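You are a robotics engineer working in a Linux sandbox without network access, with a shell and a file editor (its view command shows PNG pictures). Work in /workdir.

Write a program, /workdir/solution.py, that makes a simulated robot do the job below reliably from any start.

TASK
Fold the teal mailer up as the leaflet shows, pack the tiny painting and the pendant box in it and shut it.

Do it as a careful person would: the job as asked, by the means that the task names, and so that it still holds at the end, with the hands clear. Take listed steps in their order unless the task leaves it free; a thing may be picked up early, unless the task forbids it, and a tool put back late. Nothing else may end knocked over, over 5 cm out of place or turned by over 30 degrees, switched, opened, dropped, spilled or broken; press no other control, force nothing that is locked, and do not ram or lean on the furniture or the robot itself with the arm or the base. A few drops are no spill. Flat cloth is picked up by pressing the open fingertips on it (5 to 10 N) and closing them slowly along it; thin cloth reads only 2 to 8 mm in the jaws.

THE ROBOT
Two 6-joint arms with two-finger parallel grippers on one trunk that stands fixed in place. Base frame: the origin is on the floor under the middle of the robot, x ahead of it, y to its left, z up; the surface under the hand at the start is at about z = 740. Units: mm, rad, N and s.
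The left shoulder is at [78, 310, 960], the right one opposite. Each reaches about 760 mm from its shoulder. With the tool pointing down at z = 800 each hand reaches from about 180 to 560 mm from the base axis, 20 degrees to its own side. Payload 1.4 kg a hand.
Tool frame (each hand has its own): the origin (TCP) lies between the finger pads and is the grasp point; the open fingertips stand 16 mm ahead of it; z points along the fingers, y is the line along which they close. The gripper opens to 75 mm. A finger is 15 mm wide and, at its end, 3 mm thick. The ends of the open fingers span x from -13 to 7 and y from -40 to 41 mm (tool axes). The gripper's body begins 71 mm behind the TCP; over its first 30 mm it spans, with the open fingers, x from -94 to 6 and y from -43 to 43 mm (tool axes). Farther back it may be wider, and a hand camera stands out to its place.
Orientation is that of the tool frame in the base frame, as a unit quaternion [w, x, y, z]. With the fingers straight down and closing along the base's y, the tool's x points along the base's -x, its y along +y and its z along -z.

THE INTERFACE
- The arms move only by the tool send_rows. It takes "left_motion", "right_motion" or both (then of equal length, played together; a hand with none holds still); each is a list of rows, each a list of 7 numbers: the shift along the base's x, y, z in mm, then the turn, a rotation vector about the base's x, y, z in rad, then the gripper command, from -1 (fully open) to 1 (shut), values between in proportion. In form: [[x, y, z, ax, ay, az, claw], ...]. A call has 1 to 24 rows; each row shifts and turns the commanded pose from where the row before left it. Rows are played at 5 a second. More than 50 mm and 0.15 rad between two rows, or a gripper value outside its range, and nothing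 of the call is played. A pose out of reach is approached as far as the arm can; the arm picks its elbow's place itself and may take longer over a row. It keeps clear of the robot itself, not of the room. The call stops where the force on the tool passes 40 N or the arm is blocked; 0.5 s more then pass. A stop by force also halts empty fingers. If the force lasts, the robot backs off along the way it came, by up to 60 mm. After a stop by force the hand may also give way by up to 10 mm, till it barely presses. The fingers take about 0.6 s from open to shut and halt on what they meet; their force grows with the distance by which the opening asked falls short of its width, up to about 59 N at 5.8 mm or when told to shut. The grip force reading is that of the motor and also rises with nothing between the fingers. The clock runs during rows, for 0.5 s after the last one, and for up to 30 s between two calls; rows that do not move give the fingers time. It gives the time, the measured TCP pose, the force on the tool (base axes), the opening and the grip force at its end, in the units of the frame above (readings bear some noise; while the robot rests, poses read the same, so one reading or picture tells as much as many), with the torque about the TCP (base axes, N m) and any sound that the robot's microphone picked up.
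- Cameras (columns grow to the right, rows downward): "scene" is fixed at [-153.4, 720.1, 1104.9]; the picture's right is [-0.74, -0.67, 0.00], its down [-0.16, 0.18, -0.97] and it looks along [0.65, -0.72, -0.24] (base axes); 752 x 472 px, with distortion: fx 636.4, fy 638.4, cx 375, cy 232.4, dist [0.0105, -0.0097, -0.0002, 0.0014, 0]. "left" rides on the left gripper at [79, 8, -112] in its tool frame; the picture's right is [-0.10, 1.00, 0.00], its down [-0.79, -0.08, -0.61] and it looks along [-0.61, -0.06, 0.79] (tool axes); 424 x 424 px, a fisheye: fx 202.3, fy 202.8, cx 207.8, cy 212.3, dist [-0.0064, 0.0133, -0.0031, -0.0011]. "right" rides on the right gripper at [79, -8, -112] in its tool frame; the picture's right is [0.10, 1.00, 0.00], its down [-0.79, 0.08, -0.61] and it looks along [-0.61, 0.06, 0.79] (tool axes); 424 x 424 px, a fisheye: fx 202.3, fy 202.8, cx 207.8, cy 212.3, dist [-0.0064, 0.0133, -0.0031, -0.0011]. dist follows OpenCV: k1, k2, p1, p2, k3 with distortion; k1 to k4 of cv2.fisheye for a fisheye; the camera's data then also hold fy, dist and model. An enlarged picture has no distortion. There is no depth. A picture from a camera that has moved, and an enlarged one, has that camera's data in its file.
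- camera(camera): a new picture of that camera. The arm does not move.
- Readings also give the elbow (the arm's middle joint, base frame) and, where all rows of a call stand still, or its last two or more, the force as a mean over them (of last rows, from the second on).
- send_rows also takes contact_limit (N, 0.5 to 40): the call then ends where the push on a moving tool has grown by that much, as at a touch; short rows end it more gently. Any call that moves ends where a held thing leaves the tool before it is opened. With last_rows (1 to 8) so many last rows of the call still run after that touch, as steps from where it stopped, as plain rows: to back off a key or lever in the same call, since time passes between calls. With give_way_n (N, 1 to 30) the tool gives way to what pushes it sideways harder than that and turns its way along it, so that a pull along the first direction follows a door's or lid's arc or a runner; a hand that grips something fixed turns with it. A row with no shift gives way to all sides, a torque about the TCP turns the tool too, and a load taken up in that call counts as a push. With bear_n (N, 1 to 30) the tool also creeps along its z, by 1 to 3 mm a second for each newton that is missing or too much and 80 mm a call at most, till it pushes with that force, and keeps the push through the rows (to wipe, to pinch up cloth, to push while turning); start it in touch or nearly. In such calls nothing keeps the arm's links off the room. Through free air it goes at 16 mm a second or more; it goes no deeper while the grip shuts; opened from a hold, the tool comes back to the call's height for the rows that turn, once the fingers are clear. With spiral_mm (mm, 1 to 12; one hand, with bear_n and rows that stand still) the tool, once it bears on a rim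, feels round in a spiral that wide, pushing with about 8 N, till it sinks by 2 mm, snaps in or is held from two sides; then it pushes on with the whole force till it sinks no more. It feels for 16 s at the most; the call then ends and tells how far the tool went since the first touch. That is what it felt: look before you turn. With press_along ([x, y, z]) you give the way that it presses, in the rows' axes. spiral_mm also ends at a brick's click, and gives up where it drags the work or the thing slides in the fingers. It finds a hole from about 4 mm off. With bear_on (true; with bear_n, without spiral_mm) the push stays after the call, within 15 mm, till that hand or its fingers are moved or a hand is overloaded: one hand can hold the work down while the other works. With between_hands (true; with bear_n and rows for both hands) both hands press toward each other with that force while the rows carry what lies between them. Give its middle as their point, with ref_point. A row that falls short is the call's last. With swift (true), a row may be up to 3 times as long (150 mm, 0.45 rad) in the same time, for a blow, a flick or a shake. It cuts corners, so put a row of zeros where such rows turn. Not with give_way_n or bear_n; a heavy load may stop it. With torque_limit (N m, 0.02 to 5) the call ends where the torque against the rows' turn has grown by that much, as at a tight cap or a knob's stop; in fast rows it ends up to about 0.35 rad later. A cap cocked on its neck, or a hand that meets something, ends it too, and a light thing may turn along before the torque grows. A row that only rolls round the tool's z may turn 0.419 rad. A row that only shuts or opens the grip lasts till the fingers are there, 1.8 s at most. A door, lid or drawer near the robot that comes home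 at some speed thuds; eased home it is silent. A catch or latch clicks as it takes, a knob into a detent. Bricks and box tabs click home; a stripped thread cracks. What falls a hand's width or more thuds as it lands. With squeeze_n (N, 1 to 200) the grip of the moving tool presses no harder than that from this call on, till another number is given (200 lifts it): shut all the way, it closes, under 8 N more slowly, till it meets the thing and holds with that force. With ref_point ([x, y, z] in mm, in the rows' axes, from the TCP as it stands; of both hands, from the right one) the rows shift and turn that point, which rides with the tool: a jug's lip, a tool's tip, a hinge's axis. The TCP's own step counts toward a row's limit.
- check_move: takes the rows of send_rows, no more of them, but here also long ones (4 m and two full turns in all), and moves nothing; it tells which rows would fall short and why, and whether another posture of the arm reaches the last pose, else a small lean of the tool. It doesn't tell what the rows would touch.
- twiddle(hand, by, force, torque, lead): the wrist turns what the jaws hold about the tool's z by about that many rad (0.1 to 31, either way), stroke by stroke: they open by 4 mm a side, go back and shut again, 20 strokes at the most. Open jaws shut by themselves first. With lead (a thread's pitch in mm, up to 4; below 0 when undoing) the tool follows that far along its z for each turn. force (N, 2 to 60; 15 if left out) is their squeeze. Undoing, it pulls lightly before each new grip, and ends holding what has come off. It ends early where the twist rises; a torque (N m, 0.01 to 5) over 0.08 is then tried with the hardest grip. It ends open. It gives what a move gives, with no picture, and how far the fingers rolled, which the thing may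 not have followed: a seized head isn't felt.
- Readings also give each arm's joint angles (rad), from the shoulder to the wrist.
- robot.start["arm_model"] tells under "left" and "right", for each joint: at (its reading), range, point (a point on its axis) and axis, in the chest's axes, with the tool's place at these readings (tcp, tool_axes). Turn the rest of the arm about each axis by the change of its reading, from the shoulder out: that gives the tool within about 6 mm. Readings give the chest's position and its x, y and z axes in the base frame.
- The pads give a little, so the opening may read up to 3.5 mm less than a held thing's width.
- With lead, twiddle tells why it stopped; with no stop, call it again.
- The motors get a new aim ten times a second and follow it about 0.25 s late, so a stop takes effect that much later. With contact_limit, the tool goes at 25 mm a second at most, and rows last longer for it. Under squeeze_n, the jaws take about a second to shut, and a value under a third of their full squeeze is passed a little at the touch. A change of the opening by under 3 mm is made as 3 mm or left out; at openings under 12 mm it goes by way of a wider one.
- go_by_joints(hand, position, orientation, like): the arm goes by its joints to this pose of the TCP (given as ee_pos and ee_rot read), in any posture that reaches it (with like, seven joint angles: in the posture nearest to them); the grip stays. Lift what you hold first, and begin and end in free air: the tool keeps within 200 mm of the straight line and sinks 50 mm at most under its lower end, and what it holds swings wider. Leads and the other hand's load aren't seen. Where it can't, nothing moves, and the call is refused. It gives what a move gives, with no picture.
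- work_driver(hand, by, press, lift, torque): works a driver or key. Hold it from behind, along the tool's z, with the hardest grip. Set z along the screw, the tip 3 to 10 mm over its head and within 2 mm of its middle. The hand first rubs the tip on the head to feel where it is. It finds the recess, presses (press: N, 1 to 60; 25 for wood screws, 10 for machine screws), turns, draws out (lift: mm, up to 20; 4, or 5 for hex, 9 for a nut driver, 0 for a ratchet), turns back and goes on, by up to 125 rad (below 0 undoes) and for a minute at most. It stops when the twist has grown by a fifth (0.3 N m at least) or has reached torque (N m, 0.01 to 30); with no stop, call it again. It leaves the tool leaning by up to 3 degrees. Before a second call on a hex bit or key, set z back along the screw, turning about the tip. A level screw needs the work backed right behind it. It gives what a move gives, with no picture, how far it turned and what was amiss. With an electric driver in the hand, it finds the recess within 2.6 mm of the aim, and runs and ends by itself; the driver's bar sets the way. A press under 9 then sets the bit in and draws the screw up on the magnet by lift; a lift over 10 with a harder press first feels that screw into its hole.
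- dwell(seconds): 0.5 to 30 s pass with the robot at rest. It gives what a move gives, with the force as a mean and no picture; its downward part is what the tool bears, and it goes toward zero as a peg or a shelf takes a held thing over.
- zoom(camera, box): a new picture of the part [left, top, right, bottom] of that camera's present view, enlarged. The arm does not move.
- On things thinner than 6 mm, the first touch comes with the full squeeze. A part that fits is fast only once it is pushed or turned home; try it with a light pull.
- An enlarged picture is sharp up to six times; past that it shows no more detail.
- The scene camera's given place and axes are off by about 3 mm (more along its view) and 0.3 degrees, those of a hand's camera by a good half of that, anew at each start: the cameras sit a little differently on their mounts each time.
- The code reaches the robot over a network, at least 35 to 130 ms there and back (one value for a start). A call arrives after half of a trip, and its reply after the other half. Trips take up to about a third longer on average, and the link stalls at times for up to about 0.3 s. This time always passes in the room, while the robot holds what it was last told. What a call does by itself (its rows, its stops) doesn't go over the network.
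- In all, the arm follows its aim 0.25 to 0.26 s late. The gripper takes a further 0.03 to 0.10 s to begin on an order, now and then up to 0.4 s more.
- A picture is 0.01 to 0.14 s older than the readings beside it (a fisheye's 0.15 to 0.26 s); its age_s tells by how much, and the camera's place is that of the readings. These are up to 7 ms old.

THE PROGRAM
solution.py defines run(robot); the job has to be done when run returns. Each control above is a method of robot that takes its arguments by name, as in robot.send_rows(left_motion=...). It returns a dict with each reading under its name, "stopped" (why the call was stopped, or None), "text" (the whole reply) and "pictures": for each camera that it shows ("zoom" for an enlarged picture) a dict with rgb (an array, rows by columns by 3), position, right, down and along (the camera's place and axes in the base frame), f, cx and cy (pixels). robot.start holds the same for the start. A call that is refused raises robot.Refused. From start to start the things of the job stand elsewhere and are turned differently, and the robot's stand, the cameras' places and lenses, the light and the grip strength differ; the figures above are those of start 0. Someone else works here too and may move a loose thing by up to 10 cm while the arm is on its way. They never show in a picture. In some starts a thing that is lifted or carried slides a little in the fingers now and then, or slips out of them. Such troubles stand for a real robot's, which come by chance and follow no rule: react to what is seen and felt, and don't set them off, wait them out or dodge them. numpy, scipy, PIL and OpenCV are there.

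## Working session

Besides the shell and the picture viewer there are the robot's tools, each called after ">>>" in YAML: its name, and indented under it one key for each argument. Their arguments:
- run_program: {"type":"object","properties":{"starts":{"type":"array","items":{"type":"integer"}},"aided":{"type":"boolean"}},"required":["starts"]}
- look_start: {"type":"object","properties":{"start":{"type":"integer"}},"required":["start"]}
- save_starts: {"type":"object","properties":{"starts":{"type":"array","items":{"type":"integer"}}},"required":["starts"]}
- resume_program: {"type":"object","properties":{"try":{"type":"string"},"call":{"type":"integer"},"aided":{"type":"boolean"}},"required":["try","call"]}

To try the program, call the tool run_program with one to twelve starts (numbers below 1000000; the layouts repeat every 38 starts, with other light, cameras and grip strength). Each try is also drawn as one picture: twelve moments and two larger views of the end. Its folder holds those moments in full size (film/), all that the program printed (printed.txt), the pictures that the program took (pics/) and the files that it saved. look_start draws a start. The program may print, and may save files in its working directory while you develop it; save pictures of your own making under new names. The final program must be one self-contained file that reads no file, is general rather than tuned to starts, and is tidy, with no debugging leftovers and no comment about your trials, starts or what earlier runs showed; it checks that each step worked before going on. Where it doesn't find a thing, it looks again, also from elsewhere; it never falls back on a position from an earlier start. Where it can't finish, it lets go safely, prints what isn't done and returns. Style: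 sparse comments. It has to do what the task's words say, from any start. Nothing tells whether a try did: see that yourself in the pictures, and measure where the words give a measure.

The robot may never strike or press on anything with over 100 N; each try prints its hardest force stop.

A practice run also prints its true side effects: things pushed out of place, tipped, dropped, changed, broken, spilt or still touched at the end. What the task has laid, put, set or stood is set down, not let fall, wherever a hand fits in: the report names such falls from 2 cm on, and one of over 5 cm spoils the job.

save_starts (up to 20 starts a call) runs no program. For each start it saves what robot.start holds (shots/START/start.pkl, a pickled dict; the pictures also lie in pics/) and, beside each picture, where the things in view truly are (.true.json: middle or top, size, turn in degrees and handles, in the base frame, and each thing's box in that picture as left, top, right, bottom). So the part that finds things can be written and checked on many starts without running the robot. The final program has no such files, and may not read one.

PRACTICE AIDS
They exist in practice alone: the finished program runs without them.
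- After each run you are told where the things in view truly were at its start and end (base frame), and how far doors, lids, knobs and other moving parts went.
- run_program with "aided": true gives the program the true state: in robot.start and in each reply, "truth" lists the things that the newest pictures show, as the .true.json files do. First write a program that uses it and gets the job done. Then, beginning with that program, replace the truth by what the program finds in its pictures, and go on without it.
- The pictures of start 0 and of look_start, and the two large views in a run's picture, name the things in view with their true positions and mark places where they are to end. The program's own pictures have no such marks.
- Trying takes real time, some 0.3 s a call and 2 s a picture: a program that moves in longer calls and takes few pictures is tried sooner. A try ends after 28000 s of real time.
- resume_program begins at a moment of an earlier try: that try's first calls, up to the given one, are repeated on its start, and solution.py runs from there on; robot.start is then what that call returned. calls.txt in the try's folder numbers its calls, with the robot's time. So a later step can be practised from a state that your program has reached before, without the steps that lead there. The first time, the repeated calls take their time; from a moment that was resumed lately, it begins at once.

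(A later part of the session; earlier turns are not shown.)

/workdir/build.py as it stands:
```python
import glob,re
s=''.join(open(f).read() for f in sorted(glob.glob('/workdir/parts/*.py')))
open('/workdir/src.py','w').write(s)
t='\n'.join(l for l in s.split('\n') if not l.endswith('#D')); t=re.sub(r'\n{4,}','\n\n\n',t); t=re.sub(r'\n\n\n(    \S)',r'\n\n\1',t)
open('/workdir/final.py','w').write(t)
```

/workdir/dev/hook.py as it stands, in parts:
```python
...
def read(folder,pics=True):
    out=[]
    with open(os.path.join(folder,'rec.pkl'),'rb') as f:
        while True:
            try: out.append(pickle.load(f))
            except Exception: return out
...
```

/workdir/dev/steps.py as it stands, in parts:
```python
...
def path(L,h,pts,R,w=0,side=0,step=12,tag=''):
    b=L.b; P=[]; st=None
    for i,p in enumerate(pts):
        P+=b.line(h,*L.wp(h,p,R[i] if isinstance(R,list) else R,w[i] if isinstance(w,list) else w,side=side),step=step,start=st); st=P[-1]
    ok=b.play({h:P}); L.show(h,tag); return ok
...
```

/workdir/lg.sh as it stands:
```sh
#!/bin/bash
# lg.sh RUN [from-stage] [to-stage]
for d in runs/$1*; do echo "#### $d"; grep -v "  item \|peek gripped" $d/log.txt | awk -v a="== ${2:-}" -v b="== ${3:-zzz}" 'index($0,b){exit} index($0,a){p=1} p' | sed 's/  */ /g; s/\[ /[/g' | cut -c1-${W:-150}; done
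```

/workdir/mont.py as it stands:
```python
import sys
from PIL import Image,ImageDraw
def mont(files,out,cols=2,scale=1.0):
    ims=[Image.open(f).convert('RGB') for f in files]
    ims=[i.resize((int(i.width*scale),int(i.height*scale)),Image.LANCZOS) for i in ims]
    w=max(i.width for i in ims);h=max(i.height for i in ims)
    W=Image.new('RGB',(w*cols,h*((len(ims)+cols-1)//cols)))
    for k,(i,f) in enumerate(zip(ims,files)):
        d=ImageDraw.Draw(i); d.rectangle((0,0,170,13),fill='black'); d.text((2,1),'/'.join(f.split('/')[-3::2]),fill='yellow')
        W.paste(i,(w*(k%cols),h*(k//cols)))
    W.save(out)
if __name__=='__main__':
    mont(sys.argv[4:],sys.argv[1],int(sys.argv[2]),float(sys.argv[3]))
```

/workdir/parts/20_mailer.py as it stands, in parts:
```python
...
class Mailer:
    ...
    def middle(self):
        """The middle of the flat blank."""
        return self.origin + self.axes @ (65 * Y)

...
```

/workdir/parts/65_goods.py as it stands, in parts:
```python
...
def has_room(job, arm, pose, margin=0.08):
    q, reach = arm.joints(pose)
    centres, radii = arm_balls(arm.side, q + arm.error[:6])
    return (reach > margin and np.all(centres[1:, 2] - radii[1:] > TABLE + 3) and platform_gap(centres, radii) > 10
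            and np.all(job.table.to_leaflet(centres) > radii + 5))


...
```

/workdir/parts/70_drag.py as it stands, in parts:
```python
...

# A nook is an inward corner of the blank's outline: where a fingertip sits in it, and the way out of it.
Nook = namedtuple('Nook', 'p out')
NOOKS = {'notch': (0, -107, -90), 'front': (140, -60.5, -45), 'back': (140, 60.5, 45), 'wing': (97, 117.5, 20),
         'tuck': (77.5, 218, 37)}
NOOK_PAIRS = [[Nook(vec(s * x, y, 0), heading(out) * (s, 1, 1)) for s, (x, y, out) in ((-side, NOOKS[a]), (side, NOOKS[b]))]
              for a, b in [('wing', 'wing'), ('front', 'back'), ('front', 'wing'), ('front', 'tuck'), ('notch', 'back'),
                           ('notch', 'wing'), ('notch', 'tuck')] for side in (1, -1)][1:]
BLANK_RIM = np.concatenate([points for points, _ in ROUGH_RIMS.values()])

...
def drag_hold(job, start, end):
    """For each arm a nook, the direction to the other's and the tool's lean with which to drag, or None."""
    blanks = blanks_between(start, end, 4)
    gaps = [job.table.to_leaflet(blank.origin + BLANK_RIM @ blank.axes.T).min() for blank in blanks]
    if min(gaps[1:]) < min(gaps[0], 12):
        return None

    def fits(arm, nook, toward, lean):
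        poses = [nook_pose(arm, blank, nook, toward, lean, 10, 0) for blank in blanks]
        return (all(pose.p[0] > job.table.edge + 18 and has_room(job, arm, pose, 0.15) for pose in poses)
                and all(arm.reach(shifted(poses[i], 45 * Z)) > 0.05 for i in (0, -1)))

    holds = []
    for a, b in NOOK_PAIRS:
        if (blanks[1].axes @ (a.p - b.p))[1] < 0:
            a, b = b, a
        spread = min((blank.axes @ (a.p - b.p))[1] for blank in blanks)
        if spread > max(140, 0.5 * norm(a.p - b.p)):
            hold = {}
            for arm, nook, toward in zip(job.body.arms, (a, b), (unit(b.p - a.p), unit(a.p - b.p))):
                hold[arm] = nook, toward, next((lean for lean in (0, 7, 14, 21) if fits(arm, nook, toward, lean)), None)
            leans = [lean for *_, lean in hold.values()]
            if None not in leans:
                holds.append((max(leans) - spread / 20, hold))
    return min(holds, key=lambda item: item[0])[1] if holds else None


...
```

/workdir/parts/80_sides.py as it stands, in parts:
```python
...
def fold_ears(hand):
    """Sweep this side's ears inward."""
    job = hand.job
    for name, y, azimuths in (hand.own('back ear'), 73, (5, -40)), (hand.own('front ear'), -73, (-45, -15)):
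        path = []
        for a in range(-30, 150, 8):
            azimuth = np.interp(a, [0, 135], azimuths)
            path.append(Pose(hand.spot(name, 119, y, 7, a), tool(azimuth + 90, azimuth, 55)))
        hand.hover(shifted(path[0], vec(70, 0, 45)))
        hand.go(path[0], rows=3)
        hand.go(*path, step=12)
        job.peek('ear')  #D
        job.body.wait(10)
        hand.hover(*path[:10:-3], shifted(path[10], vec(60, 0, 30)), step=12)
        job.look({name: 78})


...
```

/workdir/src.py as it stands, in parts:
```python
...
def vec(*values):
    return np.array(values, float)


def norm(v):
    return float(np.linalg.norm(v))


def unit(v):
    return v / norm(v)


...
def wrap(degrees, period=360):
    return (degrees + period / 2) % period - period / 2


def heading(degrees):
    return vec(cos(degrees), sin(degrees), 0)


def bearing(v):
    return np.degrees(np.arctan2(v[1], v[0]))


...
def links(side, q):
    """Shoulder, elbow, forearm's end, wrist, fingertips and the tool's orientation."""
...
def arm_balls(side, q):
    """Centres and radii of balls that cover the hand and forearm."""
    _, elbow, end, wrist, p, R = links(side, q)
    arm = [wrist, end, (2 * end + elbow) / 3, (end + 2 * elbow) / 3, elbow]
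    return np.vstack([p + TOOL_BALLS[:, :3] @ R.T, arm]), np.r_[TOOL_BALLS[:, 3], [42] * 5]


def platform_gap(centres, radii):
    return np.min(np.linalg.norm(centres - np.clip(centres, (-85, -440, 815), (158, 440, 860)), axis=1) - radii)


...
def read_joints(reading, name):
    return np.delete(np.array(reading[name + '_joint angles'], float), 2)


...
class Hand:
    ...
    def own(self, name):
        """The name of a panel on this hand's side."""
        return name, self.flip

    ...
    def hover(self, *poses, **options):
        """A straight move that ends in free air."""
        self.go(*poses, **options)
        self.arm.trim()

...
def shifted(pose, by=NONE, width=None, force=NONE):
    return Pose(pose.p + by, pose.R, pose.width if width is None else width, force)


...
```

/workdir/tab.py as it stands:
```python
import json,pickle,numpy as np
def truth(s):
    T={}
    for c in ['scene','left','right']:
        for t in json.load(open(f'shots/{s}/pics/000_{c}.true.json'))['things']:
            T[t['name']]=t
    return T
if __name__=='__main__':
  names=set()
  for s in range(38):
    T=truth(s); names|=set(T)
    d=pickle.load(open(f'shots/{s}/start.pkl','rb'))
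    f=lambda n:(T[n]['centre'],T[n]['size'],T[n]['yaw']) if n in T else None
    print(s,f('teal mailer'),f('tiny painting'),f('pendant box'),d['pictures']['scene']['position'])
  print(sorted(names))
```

```bash
cd /workdir && ./lg.sh 068 lay_blank
```

```text
#### runs/068_start42
76 == lay_blank t=98
80 look [424, -19, 141] t0 | err -0.7 -0.4 0.1 
85 look [424, -19, 141] t0 | err 0.9 0.2 0.1 
85 drag to [395. 65. 180.] [(0.0, -107.0, 7), (-77.5, 218.0, 0)]
89 tips [4. -0. 2.] [11. -2. 1.]
96 look [399, 71, 170] t0 | err 0.9 -0.4 0.2 
101 look [399, 71, 170] t0 | err 0.3 -0.6 0.2 
101 drag to [395. 65. 180.] [(0.0, -107.0, 0), (-77.5, 218.0, 0)]
105 tips [0. -0. 0.] [7. -5. 0.]
112 look [387, 66, 176] t0 | err 0.9 0.0 -0.0 
113 == lift_lid_end t=131
118 look [387, 66, 176] t0 | err -0.6 0.1 -0.1 
126 peek flicked d[0 0 0] t0 lid=31 back=8 tuck=7 | R[3 191 116] e[3 -1 1] w75 L[3 -23 3] e[3 -3 -2] w0
132 look [387, 66, 176] t0 lid=7 back=-0 tuck=0 | err -0.2 -0.2 -0.1 
133 == fold_back t=155
137 peek in d[1 1 0] t0 lid=29 back=16 | R[4 125 25] e[4 2 -3] w0 L[3 -24 3] e[3 -4 -2] w0
140 peek pressed d[2 3 0] t0 be+=-3 lid=11 back=136 be-=-3 | R[1 17 35] e[1 4 1] w0 L[1 -26 3] e[1 -6 -2] w0
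148 look [389, 70, 176] t0 be+=-1 back=81 be-=-1 | err 0.5 0.6 0.8 
149 == fold_front t=196
154 peek rocked d[1 -10 0] t9 back=68 tuck=-2 | R[0 136 171] e[0 1 0] w2 L[-30 -149 40] e[-1 -3 0] w0
164 look [389, 63, 175] t4 back=79 | err -1.0 1.7 1.1 front+12 back-5
170 peek pressed d[0 0 0] t0 fe+=-2 front=136 fe-=-2 | R[9 18 5] e[4 6 0] w0 L[-25 -20 35] e[0 0 0] w0
178 look [386, 62, 175] t0 fe+=-1 front=82 fe-=-1 | err -1.2 -1.5 0.7 
179 == turn_round t=257
188 look [409, -1, -91] t0 front=88 | err 1.3 -4.2 0.9 
189 == fold_far_ears t=271
193 peek ear d[-2 1 1] t0 back=73 be-=134 | R[38 -55 28] e[3 -2 -6] w2 L[63 26 20] e[2 -8 -5] w0
199 look [407, 0, -90] t0 be-=81 | err 0.4 -0.4 0.7 be-+12
201 TEXT left hand out of reach, approached as far as the arm can: row 2 (row 2: the arm would meet the robot's body; short by 20.0 mm and 0.0 rad)
TROUBLE the arms are in each other's way [' File "/workdir/src.py", line 330, in move', ' ~~~~~~~~~^^^^^^^^^^^^^^^^^^^^^^^^^^^^^^^^^^^^^^^^^^^^^^^^^^^
202 peek trouble d[0 0 0] t0 | R[38 -53 28] e[0 0 0] w2 L[163 -78 55] e[0 0 0] w0
#### runs/068_start43
72 == lay_blank t=92
76 look [424, -20, -95] t0 | err 0.3 -0.5 -0.0 
81 look [424, -20, -95] t0 | err 0.3 -0.0 -0.0 
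81 drag to [425. 65. 180.] [(-140.0, -60.5, 14), (97.0, 117.5, 7)]
86 tips [33. -10. -1.] [3. -11. 3.]
93 look [420, 23, -159] t0 | err 0.4 0.4 -0.3 
98 look [420, 23, -159] t0 | err 0.4 -0.2 -0.3 
98 drag to [395. 65. 180.] [(0.0, -107.0, 0), (-77.5, 218.0, 14)]
102 tips [6. -4. 0.] [1. -3. 0.]
109 look [388, 67, 180] t0 | err 0.8 -0.0 -0.0 
110 == lift_lid_end t=131
115 look [388, 67, 180] t0 | err -0.7 -0.1 -0.1 
123 peek flicked d[0 0 0] t0 back=4 tuck=7 lid=37 | R[2 188 118] e[2 -4 3] w75 L[4 -24 2] e[4 -4 -3] w0
129 look [388, 67, 180] t0 back=-0 tuck=1 lid=10 | err -0.5 -1.0 -0.2 
130 == fold_back t=154
134 peek in d[0 1 0] t0 back=11 lid=35 | R[2 126 25] e[2 3 -3] w0 L[4 -25 2] e[4 -5 -3] w0
137 peek pressed d[1 2 0] t0 be+=-2 be-=-2 back=136 lid=12 | R[-1 14 39] e[-1 1 5] w0 L[3 -26 2] e[3 -6 -3] w0
145 look [388, 70, -180] t0 be+=-1 be-=-1 back=82 lid=16 | err -0.0 2.3 0.0 
146 == fold_front t=194
151 peek rocked d[0 -17 0] t8 back=69 tuck=-2 | R[1 129 174] e[1 7 -2] w2 L[-29 -150 38] e[1 -3 -2] w0
161 look [385, 59, -180] t2 back=78 | err 0.4 0.4 0.1 front+7
167 peek pressed d[0 -1 0] t0 front=135 | R[12 16 5] e[7 4 0] w0 L[-24 -24 32] e[1 -4 -3] w0
175 look [381, 55, -180] t0 front=82 | err -0.6 -2.0 0.5 
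176 == turn_round t=254
185 look [408, -3, -91] t0 front=88 | err 0.2 -0.5 0.7 
186 == fold_far_ears t=268
190 peek ear d[-9 0 1] t0 be-=142 front=90 back=70 | R[39 -61 24] e[6 -9 -9] w2 L[63 28 22] e[2 -6 -4] w0
196 look [399, -3, -90] t0 be-=85 | err 1.3 0.1 0.3 be-+7
198 TEXT left hand out of reach, approached as far as the arm can: row 2 (row 2: the arm would meet the robot's body; short by 18.0 mm and 0.0 rad)
TROUBLE the arms are in each other's way [' File "/workdir/src.py", line 330, in move', ' ~~~~~~~~~^^^^^^^^^^^^^^^^^^^^^^^^^^^^^^^^^^^^^^^^^^^^^^^^^^^
199 peek trouble d[0 0 0] t0 | R[39 -53 23] e[0 0 0] w2 L[160 -78 53] e[0 0 0] w0
#### runs/068_start44
72 == lay_blank t=98
76 look [367, -14, 51] t0 | err 0.1 0.5 -0.3 
81 look [367, -14, 51] t0 | err 0.5 -0.5 -0.4 
81 drag to [395. -65. 0.] [(97.0, 117.5, 7), (0.0, -107.0, 0)]
85 tips [7. -15. 4.] [10. 1. -0.]
92 look [392, -39, 29] t0 | err 0.5 -0.5 0.3 
97 look [392, -39, 29] t0 | err -0.7 0.3 0.3 
97 drag to [395. -65. 0.] [(77.5, 218.0, 0), (0.0, -107.0, 0)]
101 tips [-9. -2. 1.] [10. 1. 0.]
108 look [376, -68, 13] t0 | err -0.2 0.1 -0.2 
113 look [376, -68, 13] t0 | err -0.9 0.1 -0.2 
113 drag to [395. -65. 0.] [(77.5, 218.0, 0), (0.0, -107.0, 0)]
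117 tips [-6. -4. 1.] [2. -1. 0.]
124 look [375, -67, 13] t0 | err 0.9 -0.4 -0.2 
129 look [375, -67, 13] t0 | err -0.3 -0.9 -0.3 
129 drag to [395. -65. 0.] [(77.5, 218.0, 0), (0.0, -107.0, 0)]
133 tips [-13. 0. 1.] [-0. -3. 0.]
140 look [374, -66, 12] t0 | err -0.1 -0.4 0.4 
145 look [374, -66, 12] t0 | err -0.3 -0.0 0.4 
145 drag to [395. -65. 0.] [(77.5, 218.0, 0), (0.0, -107.0, 0)]
149 tips [-9. -2. 1.] [-2. 1. 0.]
156 look [372, -64, 11] t0 | err -0.1 -0.2 0.3 
161 look [372, -64, 11] t0 | err -0.3 0.0 0.4 
161 drag to [395. -65. 0.] [(77.5, 218.0, 0), (0.0, -107.0, 0)]
165 tips [-6. -2. 1.] [3. -5. -0.]
172 look [372, -65, 11] t0 | err -0.1 0.2 0.3 
177 look [372, -65, 11] t0 | err -0.7 0.6 0.3 
177 drag to [395. -65. 0.] [(77.5, 218.0, 0), (0.0, -107.0, 0)]
181 tips [-10. -2. 1.] [5. -1. -0.]
188 look [376, -66, 12] t0 | err -0.4 0.2 -0.3 
193 look [376, -66, 12] t0 | err -0.9 1.0 -0.3 
193 drag to [395. -65. 0.] [(77.5, 218.0, 0), (0.0, -107.0, 0)]
197 tips [-9. -2. 1.] [-3. -0. 0.]
204 look [373, -64, 10] t0 | err 0.2 -0.4 0.5 
TROUBLE the flat mailer could not be laid ready ['Traceback (most recent call last):', " D['stage']=names[k]; log(R.n,'==',names[k],'t=%.0f'%R.reading
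205 peek trouble d[0 0 0] t0 | 
#### runs/068_start66
72 == lay_blank t=95
76 look [281, -189, -59] t0 | err -0.3 0.1 0.5 
81 look [281, -189, -59] t0 | err 0.9 0.3 0.4 
81 drag to [395. -65. 360.] [(-97.0, 117.5, 0), (140.0, -60.5, 14)]
85 tips [6. 1. -1.] [-0. 18. 4.]
92 look [380, -112, -18] t0 | err 1.1 0.4 0.5 
97 look [380, -112, -18] t0 | err -0.1 1.1 0.6 
97 drag to [395. -65. 360.] [(-77.5, 218.0, 0), (0.0, -107.0, 0)]
101 tips [4. 1. 0.] [-8. 5. -0.]
108 look [408, -66, -10] t0 | err 0.6 1.2 -0.2 
113 look [408, -66, -10] t0 | err 0.5 1.1 -0.2 
113 drag to [395. -65. 360.] [(-77.5, 218.0, 0), (0.0, -107.0, 0)]
117 tips [-3. -1. -0.] [6. 6. -1.]
124 look [413, -61, -9] t0 | err 0.4 0.8 0.5 
129 look [413, -61, -9] t0 | err 0.3 0.6 0.5 
129 drag to [395. -65. 360.] [(-77.5, 218.0, 0), (0.0, -107.0, 0)]
133 tips [-4. -2. -0.] [-3. -5. -1.]
140 look [413, -62, -8] t0 | err 0.3 1.1 -0.3 
145 look [413, -62, -8] t0 | err 0.5 1.4 -0.2 
145 drag to [395. -65. 360.] [(-77.5, 218.0, 0), (0.0, -107.0, 0)]
149 tips [-1. -0. 0.] [-2. -4. -1.]
156 look [413, -62, -8] t0 | err 0.5 1.0 -0.3 
161 look [413, -62, -8] t0 | err 0.4 1.1 -0.3 
161 drag to [395. -65. 360.] [(-77.5, 218.0, 0), (0.0, -107.0, 0)]
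165 tips [-3. -1. -0.] [-7. -8. -1.]
172 look [413, -62, -8] t0 | err 0.4 1.1 -0.3 
177 look [413, -62, -8] t0 | err 0.5 1.4 -0.3 
177 drag to [395. -65. 360.] [(-77.5, 218.0, 0), (0.0, -107.0, 0)]
181 tips [-4. -1. -0.] [-4. -6. -1.]
188 look [413, -62, -8] t0 | err 0.1 1.1 -0.3 
193 look [413, -62, -8] t0 | err 0.2 1.2 -0.3 
193 drag to [395. -65. 360.] [(-77.5, 218.0, 0), (0.0, -107.0, 0)]
197 tips [-3. -1. -0.] [-3. -5. -1.]
204 look [413, -62, -8] t0 | err 0.0 1.0 -0.3 
TROUBLE the flat mailer could not be laid ready ['Traceback (most recent call last):', " D['stage']=names[k]; log(R.n,'==',names[k],'t=%.0f'%R.reading
205 peek trouble d[0 0 0] t0 | 
```

```bash
cd /workdir && cat dry3.py && cat /tmp/dr3.py && python3 - <<'E'
import sys,glob; sys.path[:0]=['dev']
import hook,src as S,numpy as np
np.set_printoptions(precision=2,suppress=True)
for d,n in(('runs/068_start42',201),('runs/068_start43',198)):
    rec=hook.read(d); r={e[0]:e[3] for e in rec}[n]
    q=S.read_joints(r,'left'); print(q,[x.round() for x in S.links(1,q)[:5]]); c,rad=S.arm_balls(1,q); print(S.platform_gap(c,rad), (np.linalg.norm(c[:,:2]-(60,300),axis=1)-rad).round(), c[:,2].round())
E
```

```text
"""offline reach check of the stages with a perfect robot"""
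import sys; sys.path[:0]=['/workdir/dev','/workdir']
import src as S, hook, pickle, numpy as np, traceback
from src import *
np.set_printoptions(precision=1,suppress=True,linewidth=200)
class Fake:
    def __init__(s): s.start=pickle.load(open('shots/5/start.pkl','rb'))
def make(x,yaw,edge=290,leaf=760):
    job=Job(Fake()); job.mailer=blank_at(vec(x,0,TABLE),yaw); t=job.table=Table.__new__(Table); t.edge=edge; t.room=distance_to((GRID[...,0]>=leaf)&(np.abs(GRID[...,1])<200)); return job
W={}
def send(self,commands,**o):
    for i in range(len(next(iter(commands.values())))):
        B={}
        for a in self.arms:
            q=commands[a][i][0] if a in commands else a.command; B[a]=arm_balls(a.side,q)
            W['reach']=min(W.get('reach',9),inverse(a.side,*forward(a.side,q))[1]); W['plat']=min(W.get('plat',999),platform_gap(*B[a])); W['table']=min(W.get('table',999),(B[a][0][2:,2]-TABLE-B[a][1][2:]).min())
            W['xmax']=max(W.get('xmax',0),(B[a][0][:,0]+B[a][1]).max())
        (c,r),(d,s)=B.values(); W['gap']=min(W.get('gap',999),(np.linalg.norm(c[:,None]-d,axis=-1)-r[:,None]-s).min()); W['rows']=W.get('rows',0)+1
    for a in self.arms: a.q=a.aim+BACKLASH*a.way; a.opening=a.width if a.width else 47
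S.Body.send=send; S.Body.wait=lambda s,t:None
def look(self,creases=(),**k): self.mailer=self.mailer.but(dict(creases))
S.Job.look=look; S.spot_item=lambda job,name,near=None: job.items[name]
if __name__=='__main__':
  for x,yaw,edge,leaf in eval(sys.argv[1]):
    job=make(x,yaw,edge,leaf); job.stand_back(); job.items={'painting':Item('painting',vec(520,400,TABLE),0),'pendant box':Item('pendant box',vec(520,-400,TABLE),0)}; print(x,yaw)
    for f in STAGES[2:]:
        W.clear()
        try: f(job)
        except Trouble as e: print('TROUBLE',e,traceback.format_exc().splitlines()[3:7])
        if W: print('  %-18s'%f.__name__,' '.join('%s %.2f'%kv if kv[0]=='reach' else '%s %.0f'%kv for kv in W.items()))
import sys; sys.path[:0]=['/workdir/dev','/workdir']
from dry3 import *
import tab,time
rng=np.random.default_rng(0)
for n in range(0,38):
    T=tab.truth(n); m=T['teal mailer']; b=Mailer({'x':m['centre'][0],'y':m['centre'][1],'yaw':m['yaw']})
    rim=(b.origin+BLANK_RIM@b.axes.T)[:,0]
    edge=min(310,rim.min()-5); leaf=max(570,rim.max()+15,edge+440)
    job=make(400,0,edge,leaf); job.mailer=b; o=[]; t=time.time()
    try:
      for k in range(6):
        b=job.mailer; goal=blank_at(vec(work_distance(job, 232), 0, TABLE), 180 * round(b['yaw'] / 180))
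        if norm(b.middle - goal.middle) < 15 and abs(b['yaw'] - goal['yaw']) < 5: break
        end,hold=next_drag(job,goal); o.append('(%.0f %.0f %.0f l%d)'%(*end.middle[:2],end['yaw'],max(w[2] for w in hold.values())))
        job.mailer=blank_at(end.middle+rng.normal(0,4,3)*(1,1,0),end['yaw']+rng.normal(0,2))
    except Trouble: o.append('NONE')
    print(n,m['centre'][:2],m['yaw'],'e%.0f l%.0f'%(edge,leaf),*o,'%.0fs'%(time.time()-t))
[-0.02  0.4   2.92 -0.98  0.9   1.03] [array([ 80., 300., 960.]), array([ 182.,  302., 1203.]), array([197., 302., 952.]), array([250., 303., 900.]), array([321., 161., 800.])]
12.36445574780074 [279. 234. 180. 213. 210. 239. 172. 151. 148.  95.  90.  85.  80.] [ 805.  825.  826.  884.  825.  884.  879.  871.  900.  952. 1035. 1119. 1203.]
[ 0.03  0.42  2.95 -1.03  0.96  1.1 ] [array([ 80., 299., 960.]), array([ 187.,  297., 1201.]), array([192., 297., 949.]), array([245., 295., 898.]), array([320., 156., 797.])]
12.370011224027678 [281. 235. 178. 213. 204. 237. 169. 158. 143.  90.  88.  87.  85.] [ 802.  822.  824.  882.  823.  880.  877.  871.  898.  949. 1033. 1117. 1201.]
```

```bash
cd /workdir && python3 - <<'E'
import re
p='parts/80_sides.py'; s=open(p).read()
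s=s.replace("(hand.own('front ear'), -73, (-45, -15))","(hand.own('front ear'), -73, (-28, -15))")
s=s.replace("hand.hover(shifted(path[0], vec(70, 0, 45)))","hand.hover(shifted(path[0], vec(45, 0, 60)))")
open(p,'w').write(s)
p='parts/65_goods.py'; s=open(p).read()
s=s.replace("platform_gap(centres, radii) > 10","platform_gap(centres, radii) > 15")
open(p,'w').write(s)
p='parts/70_drag.py'; s=open(p).read()
s=s.replace('''# A nook is an inward corner of the blank's outline: where a fingertip sits in it, and the way out of it.
Nook = namedtuple('Nook', 'p out')
NOOKS = {'notch': (0, -107, -90), 'front': (140, -60.5, -45), 'back': (140, 60.5, 45), 'wing': (97, 117.5, 20),
         'tuck': (77.5, 218, 37)}
NOOK_PAIRS = [[Nook(vec(s * x, y, 0), heading(out) * (s, 1, 1)) for s, (x, y, out) in ((-side, NOOKS[a]), (side, NOOKS[b]))]
              for a, b in [('wing', 'wing'), ('front', 'back'), ('front', 'wing'), ('front', 'tuck'), ('notch', 'back'),
                           ('notch', 'wing'), ('notch', 'tuck')] for side in (1, -1)][1:]
''','''# A nook is an inward corner of the blank's outline: where a fingertip sits in it, the way out of it,
# and by how many degrees a push may be off the opposite way before the finger slides out.
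Nook = namedtuple('Nook', 'p out spread')
NOOKS = {'notch': (0, -107, -90, 70), 'front': (140, -60.5, -45, 45), 'back': (140, 60.5, 45, 45),
         'wing': (97, 117.5, 20, 70), 'tuck': (77.5, 218, 37, 35)}


def make_nook(name, side):
    x, y, out, spread = NOOKS[name]
    return Nook(vec(side * x, y, 0), heading(out) * (side, 1, 1), spread)


NOOK_PAIRS = [(make_nook(a, -side), make_nook(b, side))
              for a, b in [('wing', 'wing'), ('front', 'back'), ('front', 'wing'), ('front', 'tuck'), ('notch', 'back'),
                           ('notch', 'wing'), ('notch', 'tuck')] for side in (1, -1)][1:]
''')
s=s.replace('''    holds = []
    for a, b in NOOK_PAIRS:''','''    def firmness(nook, toward):
        places = [blank.origin + blank.axes @ nook.p for blank in blanks]
        pushes = [toward + 0.8 * (q - p) @ blank.axes / (norm(q - p) + 3) for blank, p, q in zip(blanks, places, places[1:])]
        return nook.spread - max(abs(wrap(bearing(push) - bearing(-nook.out))) for push in pushes)

    holds = []
    for a, b in NOOK_PAIRS:''')
s=s.replace('''        if spread > max(140, 0.5 * norm(a.p - b.p)):
            hold = {}
            for arm, nook, toward in zip(job.body.arms, (a, b), (unit(b.p - a.p), unit(a.p - b.p))):
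''','''        ways = (a, unit(b.p - a.p)), (b, unit(a.p - b.p))
        firm = min(firmness(*way) for way in ways)
        if spread > max(140, 0.5 * norm(a.p - b.p)) and firm > -10:
            hold = {}
            for arm, (nook, toward) in zip(job.body.arms, ways):
''')
s=s.replace("holds.append((max(leans) - spread / 20, hold))","holds.append((max(leans) / 2 - spread / 20 - firm, hold))")
open(p,'w').write(s)
s=open('/tmp/dr3.py').read()
s=s.replace("o.append('(%.0f %.0f %.0f l%d)'%(*end.middle[:2],end['yaw'],max(w[2] for w in hold.values())))","o.append('(%.0f %.0f %.0f l%d %s)'%(*end.middle[:2],end['yaw'],max(w[2] for w in hold.values()),''.join(k[0] for w in hold.values() for k,v in NOOKS.items() if v[1]==w[0].p[1])))")
open('dev/dr3.py','w').write(s)
E
python3 build.py && python3 dry3.py "[(395,180,290,760),(375,0,200,600)]" && python3 dev/dr3.py
```

```text
395 180
  lift_lid_end       reach 0.49 plat 115 table -25 xmax 500 gap 202 rows 69
  fold_back          reach 0.33 plat 115 table -25 xmax 526 gap 29 rows 80
  fold_front         reach 0.33 plat 39 table -10 xmax 526 gap 15 rows 128
  turn_round         reach 0.38 plat 26 table 44 xmax 498 gap 93 rows 38
  fold_far_ears      reach 0.36 plat 32 table -4 xmax 597 gap 92 rows 93
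  clasp_far_ears     reach 0.54 plat 69 table -1 xmax 444 gap 39 rows 56
  fold_near_ears     reach 0.37 plat 32 table 0 xmax 595 gap 74 rows 128
  close_first_side   reach 0.48 plat 68 table 2 xmax 477 gap 23 rows 116
  change_sides       reach 0.53 plat 63 table 4 xmax 437 gap 100 rows 56
  close_second_side  reach 0.48 plat 63 table 12 xmax 485 gap 21 rows 155
  pack               reach 0.71 plat 82 table 43 xmax 570 gap 121 rows 193
  crease_wings       reach 0.50 plat 104 table 101 xmax 534 gap 53 rows 68
  crease_tuck        reach 0.28 plat 60 table 31 xmax 537 gap 30 rows 85
  lower_lid          reach 0.36 plat 76 table 88 xmax 517 gap 84 rows 47
  tuck_in            reach 0.52 plat 100 table 35 xmax 499 gap 77 rows 79
  press_shut         reach 0.58 plat 110 table 82 xmax 492 gap 131 rows 16
  stand_back         reach 0.72 plat 138 table 124 xmax 492 gap 202 rows 13
375 0
  lift_lid_end       reach 0.52 plat 96 table -22 xmax 481 gap 203 rows 69
  fold_back          reach 0.33 plat 96 table -22 xmax 507 gap 28 rows 80
  fold_front         reach 0.29 plat 26 table -9 xmax 507 gap 15 rows 128
  turn_round         reach 0.43 plat 6 table 44 xmax 478 gap 93 rows 38
  fold_far_ears      reach 0.32 plat 22 table -4 xmax 588 gap 93 rows 95
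  clasp_far_ears     reach 0.50 plat 60 table -1 xmax 434 gap 39 rows 56
  fold_near_ears     reach 0.33 plat 23 table 1 xmax 585 gap 74 rows 129
  close_first_side   reach 0.44 plat 58 table 2 xmax 467 gap 23 rows 116
  change_sides       reach 0.50 plat 54 table 4 xmax 427 gap 100 rows 56
  close_second_side  reach 0.44 plat 54 table 12 xmax 475 gap 21 rows 155
  pack               reach 0.68 plat 73 table 43 xmax 570 gap 120 rows 193
  crease_wings       reach 0.50 plat 94 table 102 xmax 524 gap 53 rows 68
  crease_tuck        reach 0.25 plat 51 table 32 xmax 527 gap 29 rows 85
  lower_lid          reach 0.33 plat 66 table 88 xmax 508 gap 84 rows 47
  tuck_in            reach 0.53 plat 90 table 36 xmax 489 gap 77 rows 79
  press_shut         reach 0.58 plat 101 table 83 xmax 482 gap 131 rows 16
  stand_back         reach 0.72 plat 130 table 123 xmax 483 gap 201 rows 13
0 [428.0, -40.0] -107.0 e286 l726 (425 0 -180 l0 nw) (395 0 -180 l14 nw) 0s
1 [438.0, 67.0] -141.0 e239 l679 (395 0 -180 l7 fw) 0s
2 [420.0, 5.0] -67.0 e271 l711 (425 0 0 l14 wf) (395 0 0 l14 wn) 0s
3 [418.0, -116.0] -83.0 e290 l730 (425 0 0 l21 wf) (395 0 0 l14 wn) 0s
4 [418.0, -22.0] 141.0 e193 l633 (395 0 180 l21 nb) 0s
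5 [424.0, -20.0] -95.0 e299 l739 (425 0 -180 l14 fw) (395 0 -180 l14 nw) 0s
6 [363.0, -11.0] 51.0 e112 l570 (326 15 0 l7 bn) (340 0 0 l0 wn) 0s
7 [406.0, -103.0] -49.0 e226 l666 (395 0 0 l7 wf) 0s
8 [407.0, -99.0] 28.0 e193 l633 (395 0 0 l0 wn) 0s
9 [428.0, -56.0] -134.0 e242 l682 (395 0 -180 l0 nw) 0s
10 [381.0, -182.0] -61.0 e227 l667 (395 0 0 l7 wf) 0s
11 [440.0, -125.0] -41.0 e244 l684 (395 0 0 l7 wf) 0s
12 [459.0, -115.0] -79.0 e310 l750 (455 0 0 l21 wf) (395 0 0 l21 wn) 0s
13 [362.0, -147.0] 35.0 e142 l582 (322 0 0 l7 bn) (352 0 0 l14 bn) 0s
14 [494.0, 26.0] -179.0 e275 l723 (395 0 -180 l14 nt) 0s
15 [501.0, -78.0] 137.0 e269 l709 (455 0 180 l21 fw) (395 0 180 l21 nw) 1s
16 [449.0, -36.0] -144.0 e245 l685 (395 0 -180 l7 fw) 0s
17 [474.0, 10.0] 104.0 e194 l634 (365 -0 169 l14 fb) (395 0 180 l14 ft) 0s
18 [389.0, 40.0] 30.0 e177 l617 (388 0 0 l21 bn) 0s
19 [461.0, 52.0] -104.0 e310 l751 (455 0 -180 l21 fw) (395 0 -180 l21 nw) 1s
20 [387.0, 27.0] -67.0 e238 l678 (395 0 0 l7 wf) 0s
21 [432.0, 40.0] 24.0 e214 l660 (395 0 0 l21 bn) 0s
22 [448.0, -176.0] -104.0 e310 l750 (455 0 -180 l0 nw) (395 0 -180 l21 nw) 1s
23 [391.0, -23.0] -72.0 e248 l688 (395 0 0 l7 wf) 0s
24 [290.0, -112.0] -58.0 e132 l572 (344 0 -23 l0 wf) (344 0 0 l14 tn) 1s
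25 [401.0, -151.0] -108.0 e258 l698 (395 0 -180 l0 nw) 0s
26 [323.0, 46.0] 163.0 e102 l570 (340 0 180 l14 nb) 0s
27 [550.0, 79.0] 47.0 e308 l748 (455 0 12 l14 wf) (395 0 0 l21 wn) 1s
28 [279.0, -185.0] -59.0 e123 l570 (370 0 -24 l0 wf) (310 0 0 l21 wn) (340 0 0 l14 bn) 1s
29 [464.0, -112.0] -43.0 e272 l712 (425 0 0 l14 wf) (395 0 0 l14 wn) 0s
30 [329.0, -67.0] -97.0 e201 l641 (395 0 -180 l7 fw) 0s
31 [479.0, -97.0] 20.0 e259 l709 (395 0 0 l14 wn) 0s
32 [384.0, 7.0] 67.0 e109 l570 (310 0 0 l21 bn) (340 0 0 l14 bn) 0s
33 [449.0, 62.0] -178.0 e229 l679 (395 0 -180 l21 nw) 0s
34 [401.0, 75.0] -55.0 e236 l676 (395 0 0 l0 wn) 0s
35 [433.0, -98.0] -98.0 e304 l744 (455 0 -180 l21 fw) (395 0 -180 l21 nw) 0s
36 [367.0, -26.0] -112.0 e219 l659 (395 0 -180 l7 fw) (395 0 -180 l0 nt) 0s
37 [443.0, -59.0] 130.0 e194 l634 (365 0 180 l21 nb) (395 0 180 l0 nt) 0s
```

```bash
cd /workdir && python3 - <<'E'
import tab
T=tab.truth(6)
for k,v in T.items():
    if 'now' not in v: print(k,{a:b for a,b in v.items() if a not in('name','box')})
E
grep -h "offset" runs/068*/log.txt runs/067*/log.txt; ls shots/6 shots/6/pics
```

```text
teal mailer {'centre': [363.0, -11.0, 741.0], 'size': [176.0, 108.0, 3.0], 'yaw': 51.0, 'tilt': 0, 'foot_top_z': [740.0, 743.0]}
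tiny painting {'centre': [465.0, 251.0, 748.0], 'size': [76.0, 51.0, 17.0], 'yaw': -107.0, 'tilt': 0, 'foot_top_z': [740.0, 757.0]}
teal mailer inside {'top': [360.0, -8.0, 743.0], 'size': [132.0, 81.0], 'yaw': 51.0}
pendant box {'centre': [300.0, -279.0, 749.0], 'size': [70.0, 48.0, 18.0], 'yaw': -21.0, 'tilt': 0, 'foot_top_z': [740.0, 758.0]}
   offset [5.5 3.  0. ] edge 204.0
   offset [-0.3 -0.4  0. ] edge 292.0
   offset [ 3.9 -3.   0. ] edge 200.0
   offset [ 2.3 -4.   0. ] edge 200.0
   offset [1.  0.6 0. ] edge 296.0
   offset [5.5 3.1 0. ] edge 204.0
   offset [-0.1 -0.5  0. ] edge 292.0
   offset [ 4.  -2.8  0. ] edge 200.0
shots/6:
pics
start.pkl

shots/6/pics:
000_left.json
000_left.png
000_left.true.json
000_right.json
000_right.png
000_right.true.json
000_scene.json
000_scene.png
000_scene.true.json
```

```bash
cd /workdir && python3 mont.py /tmp/m.png 2 1 shots/6/pics/*scene.png shots/28/pics/*scene.png
```

```text
(no output)
```

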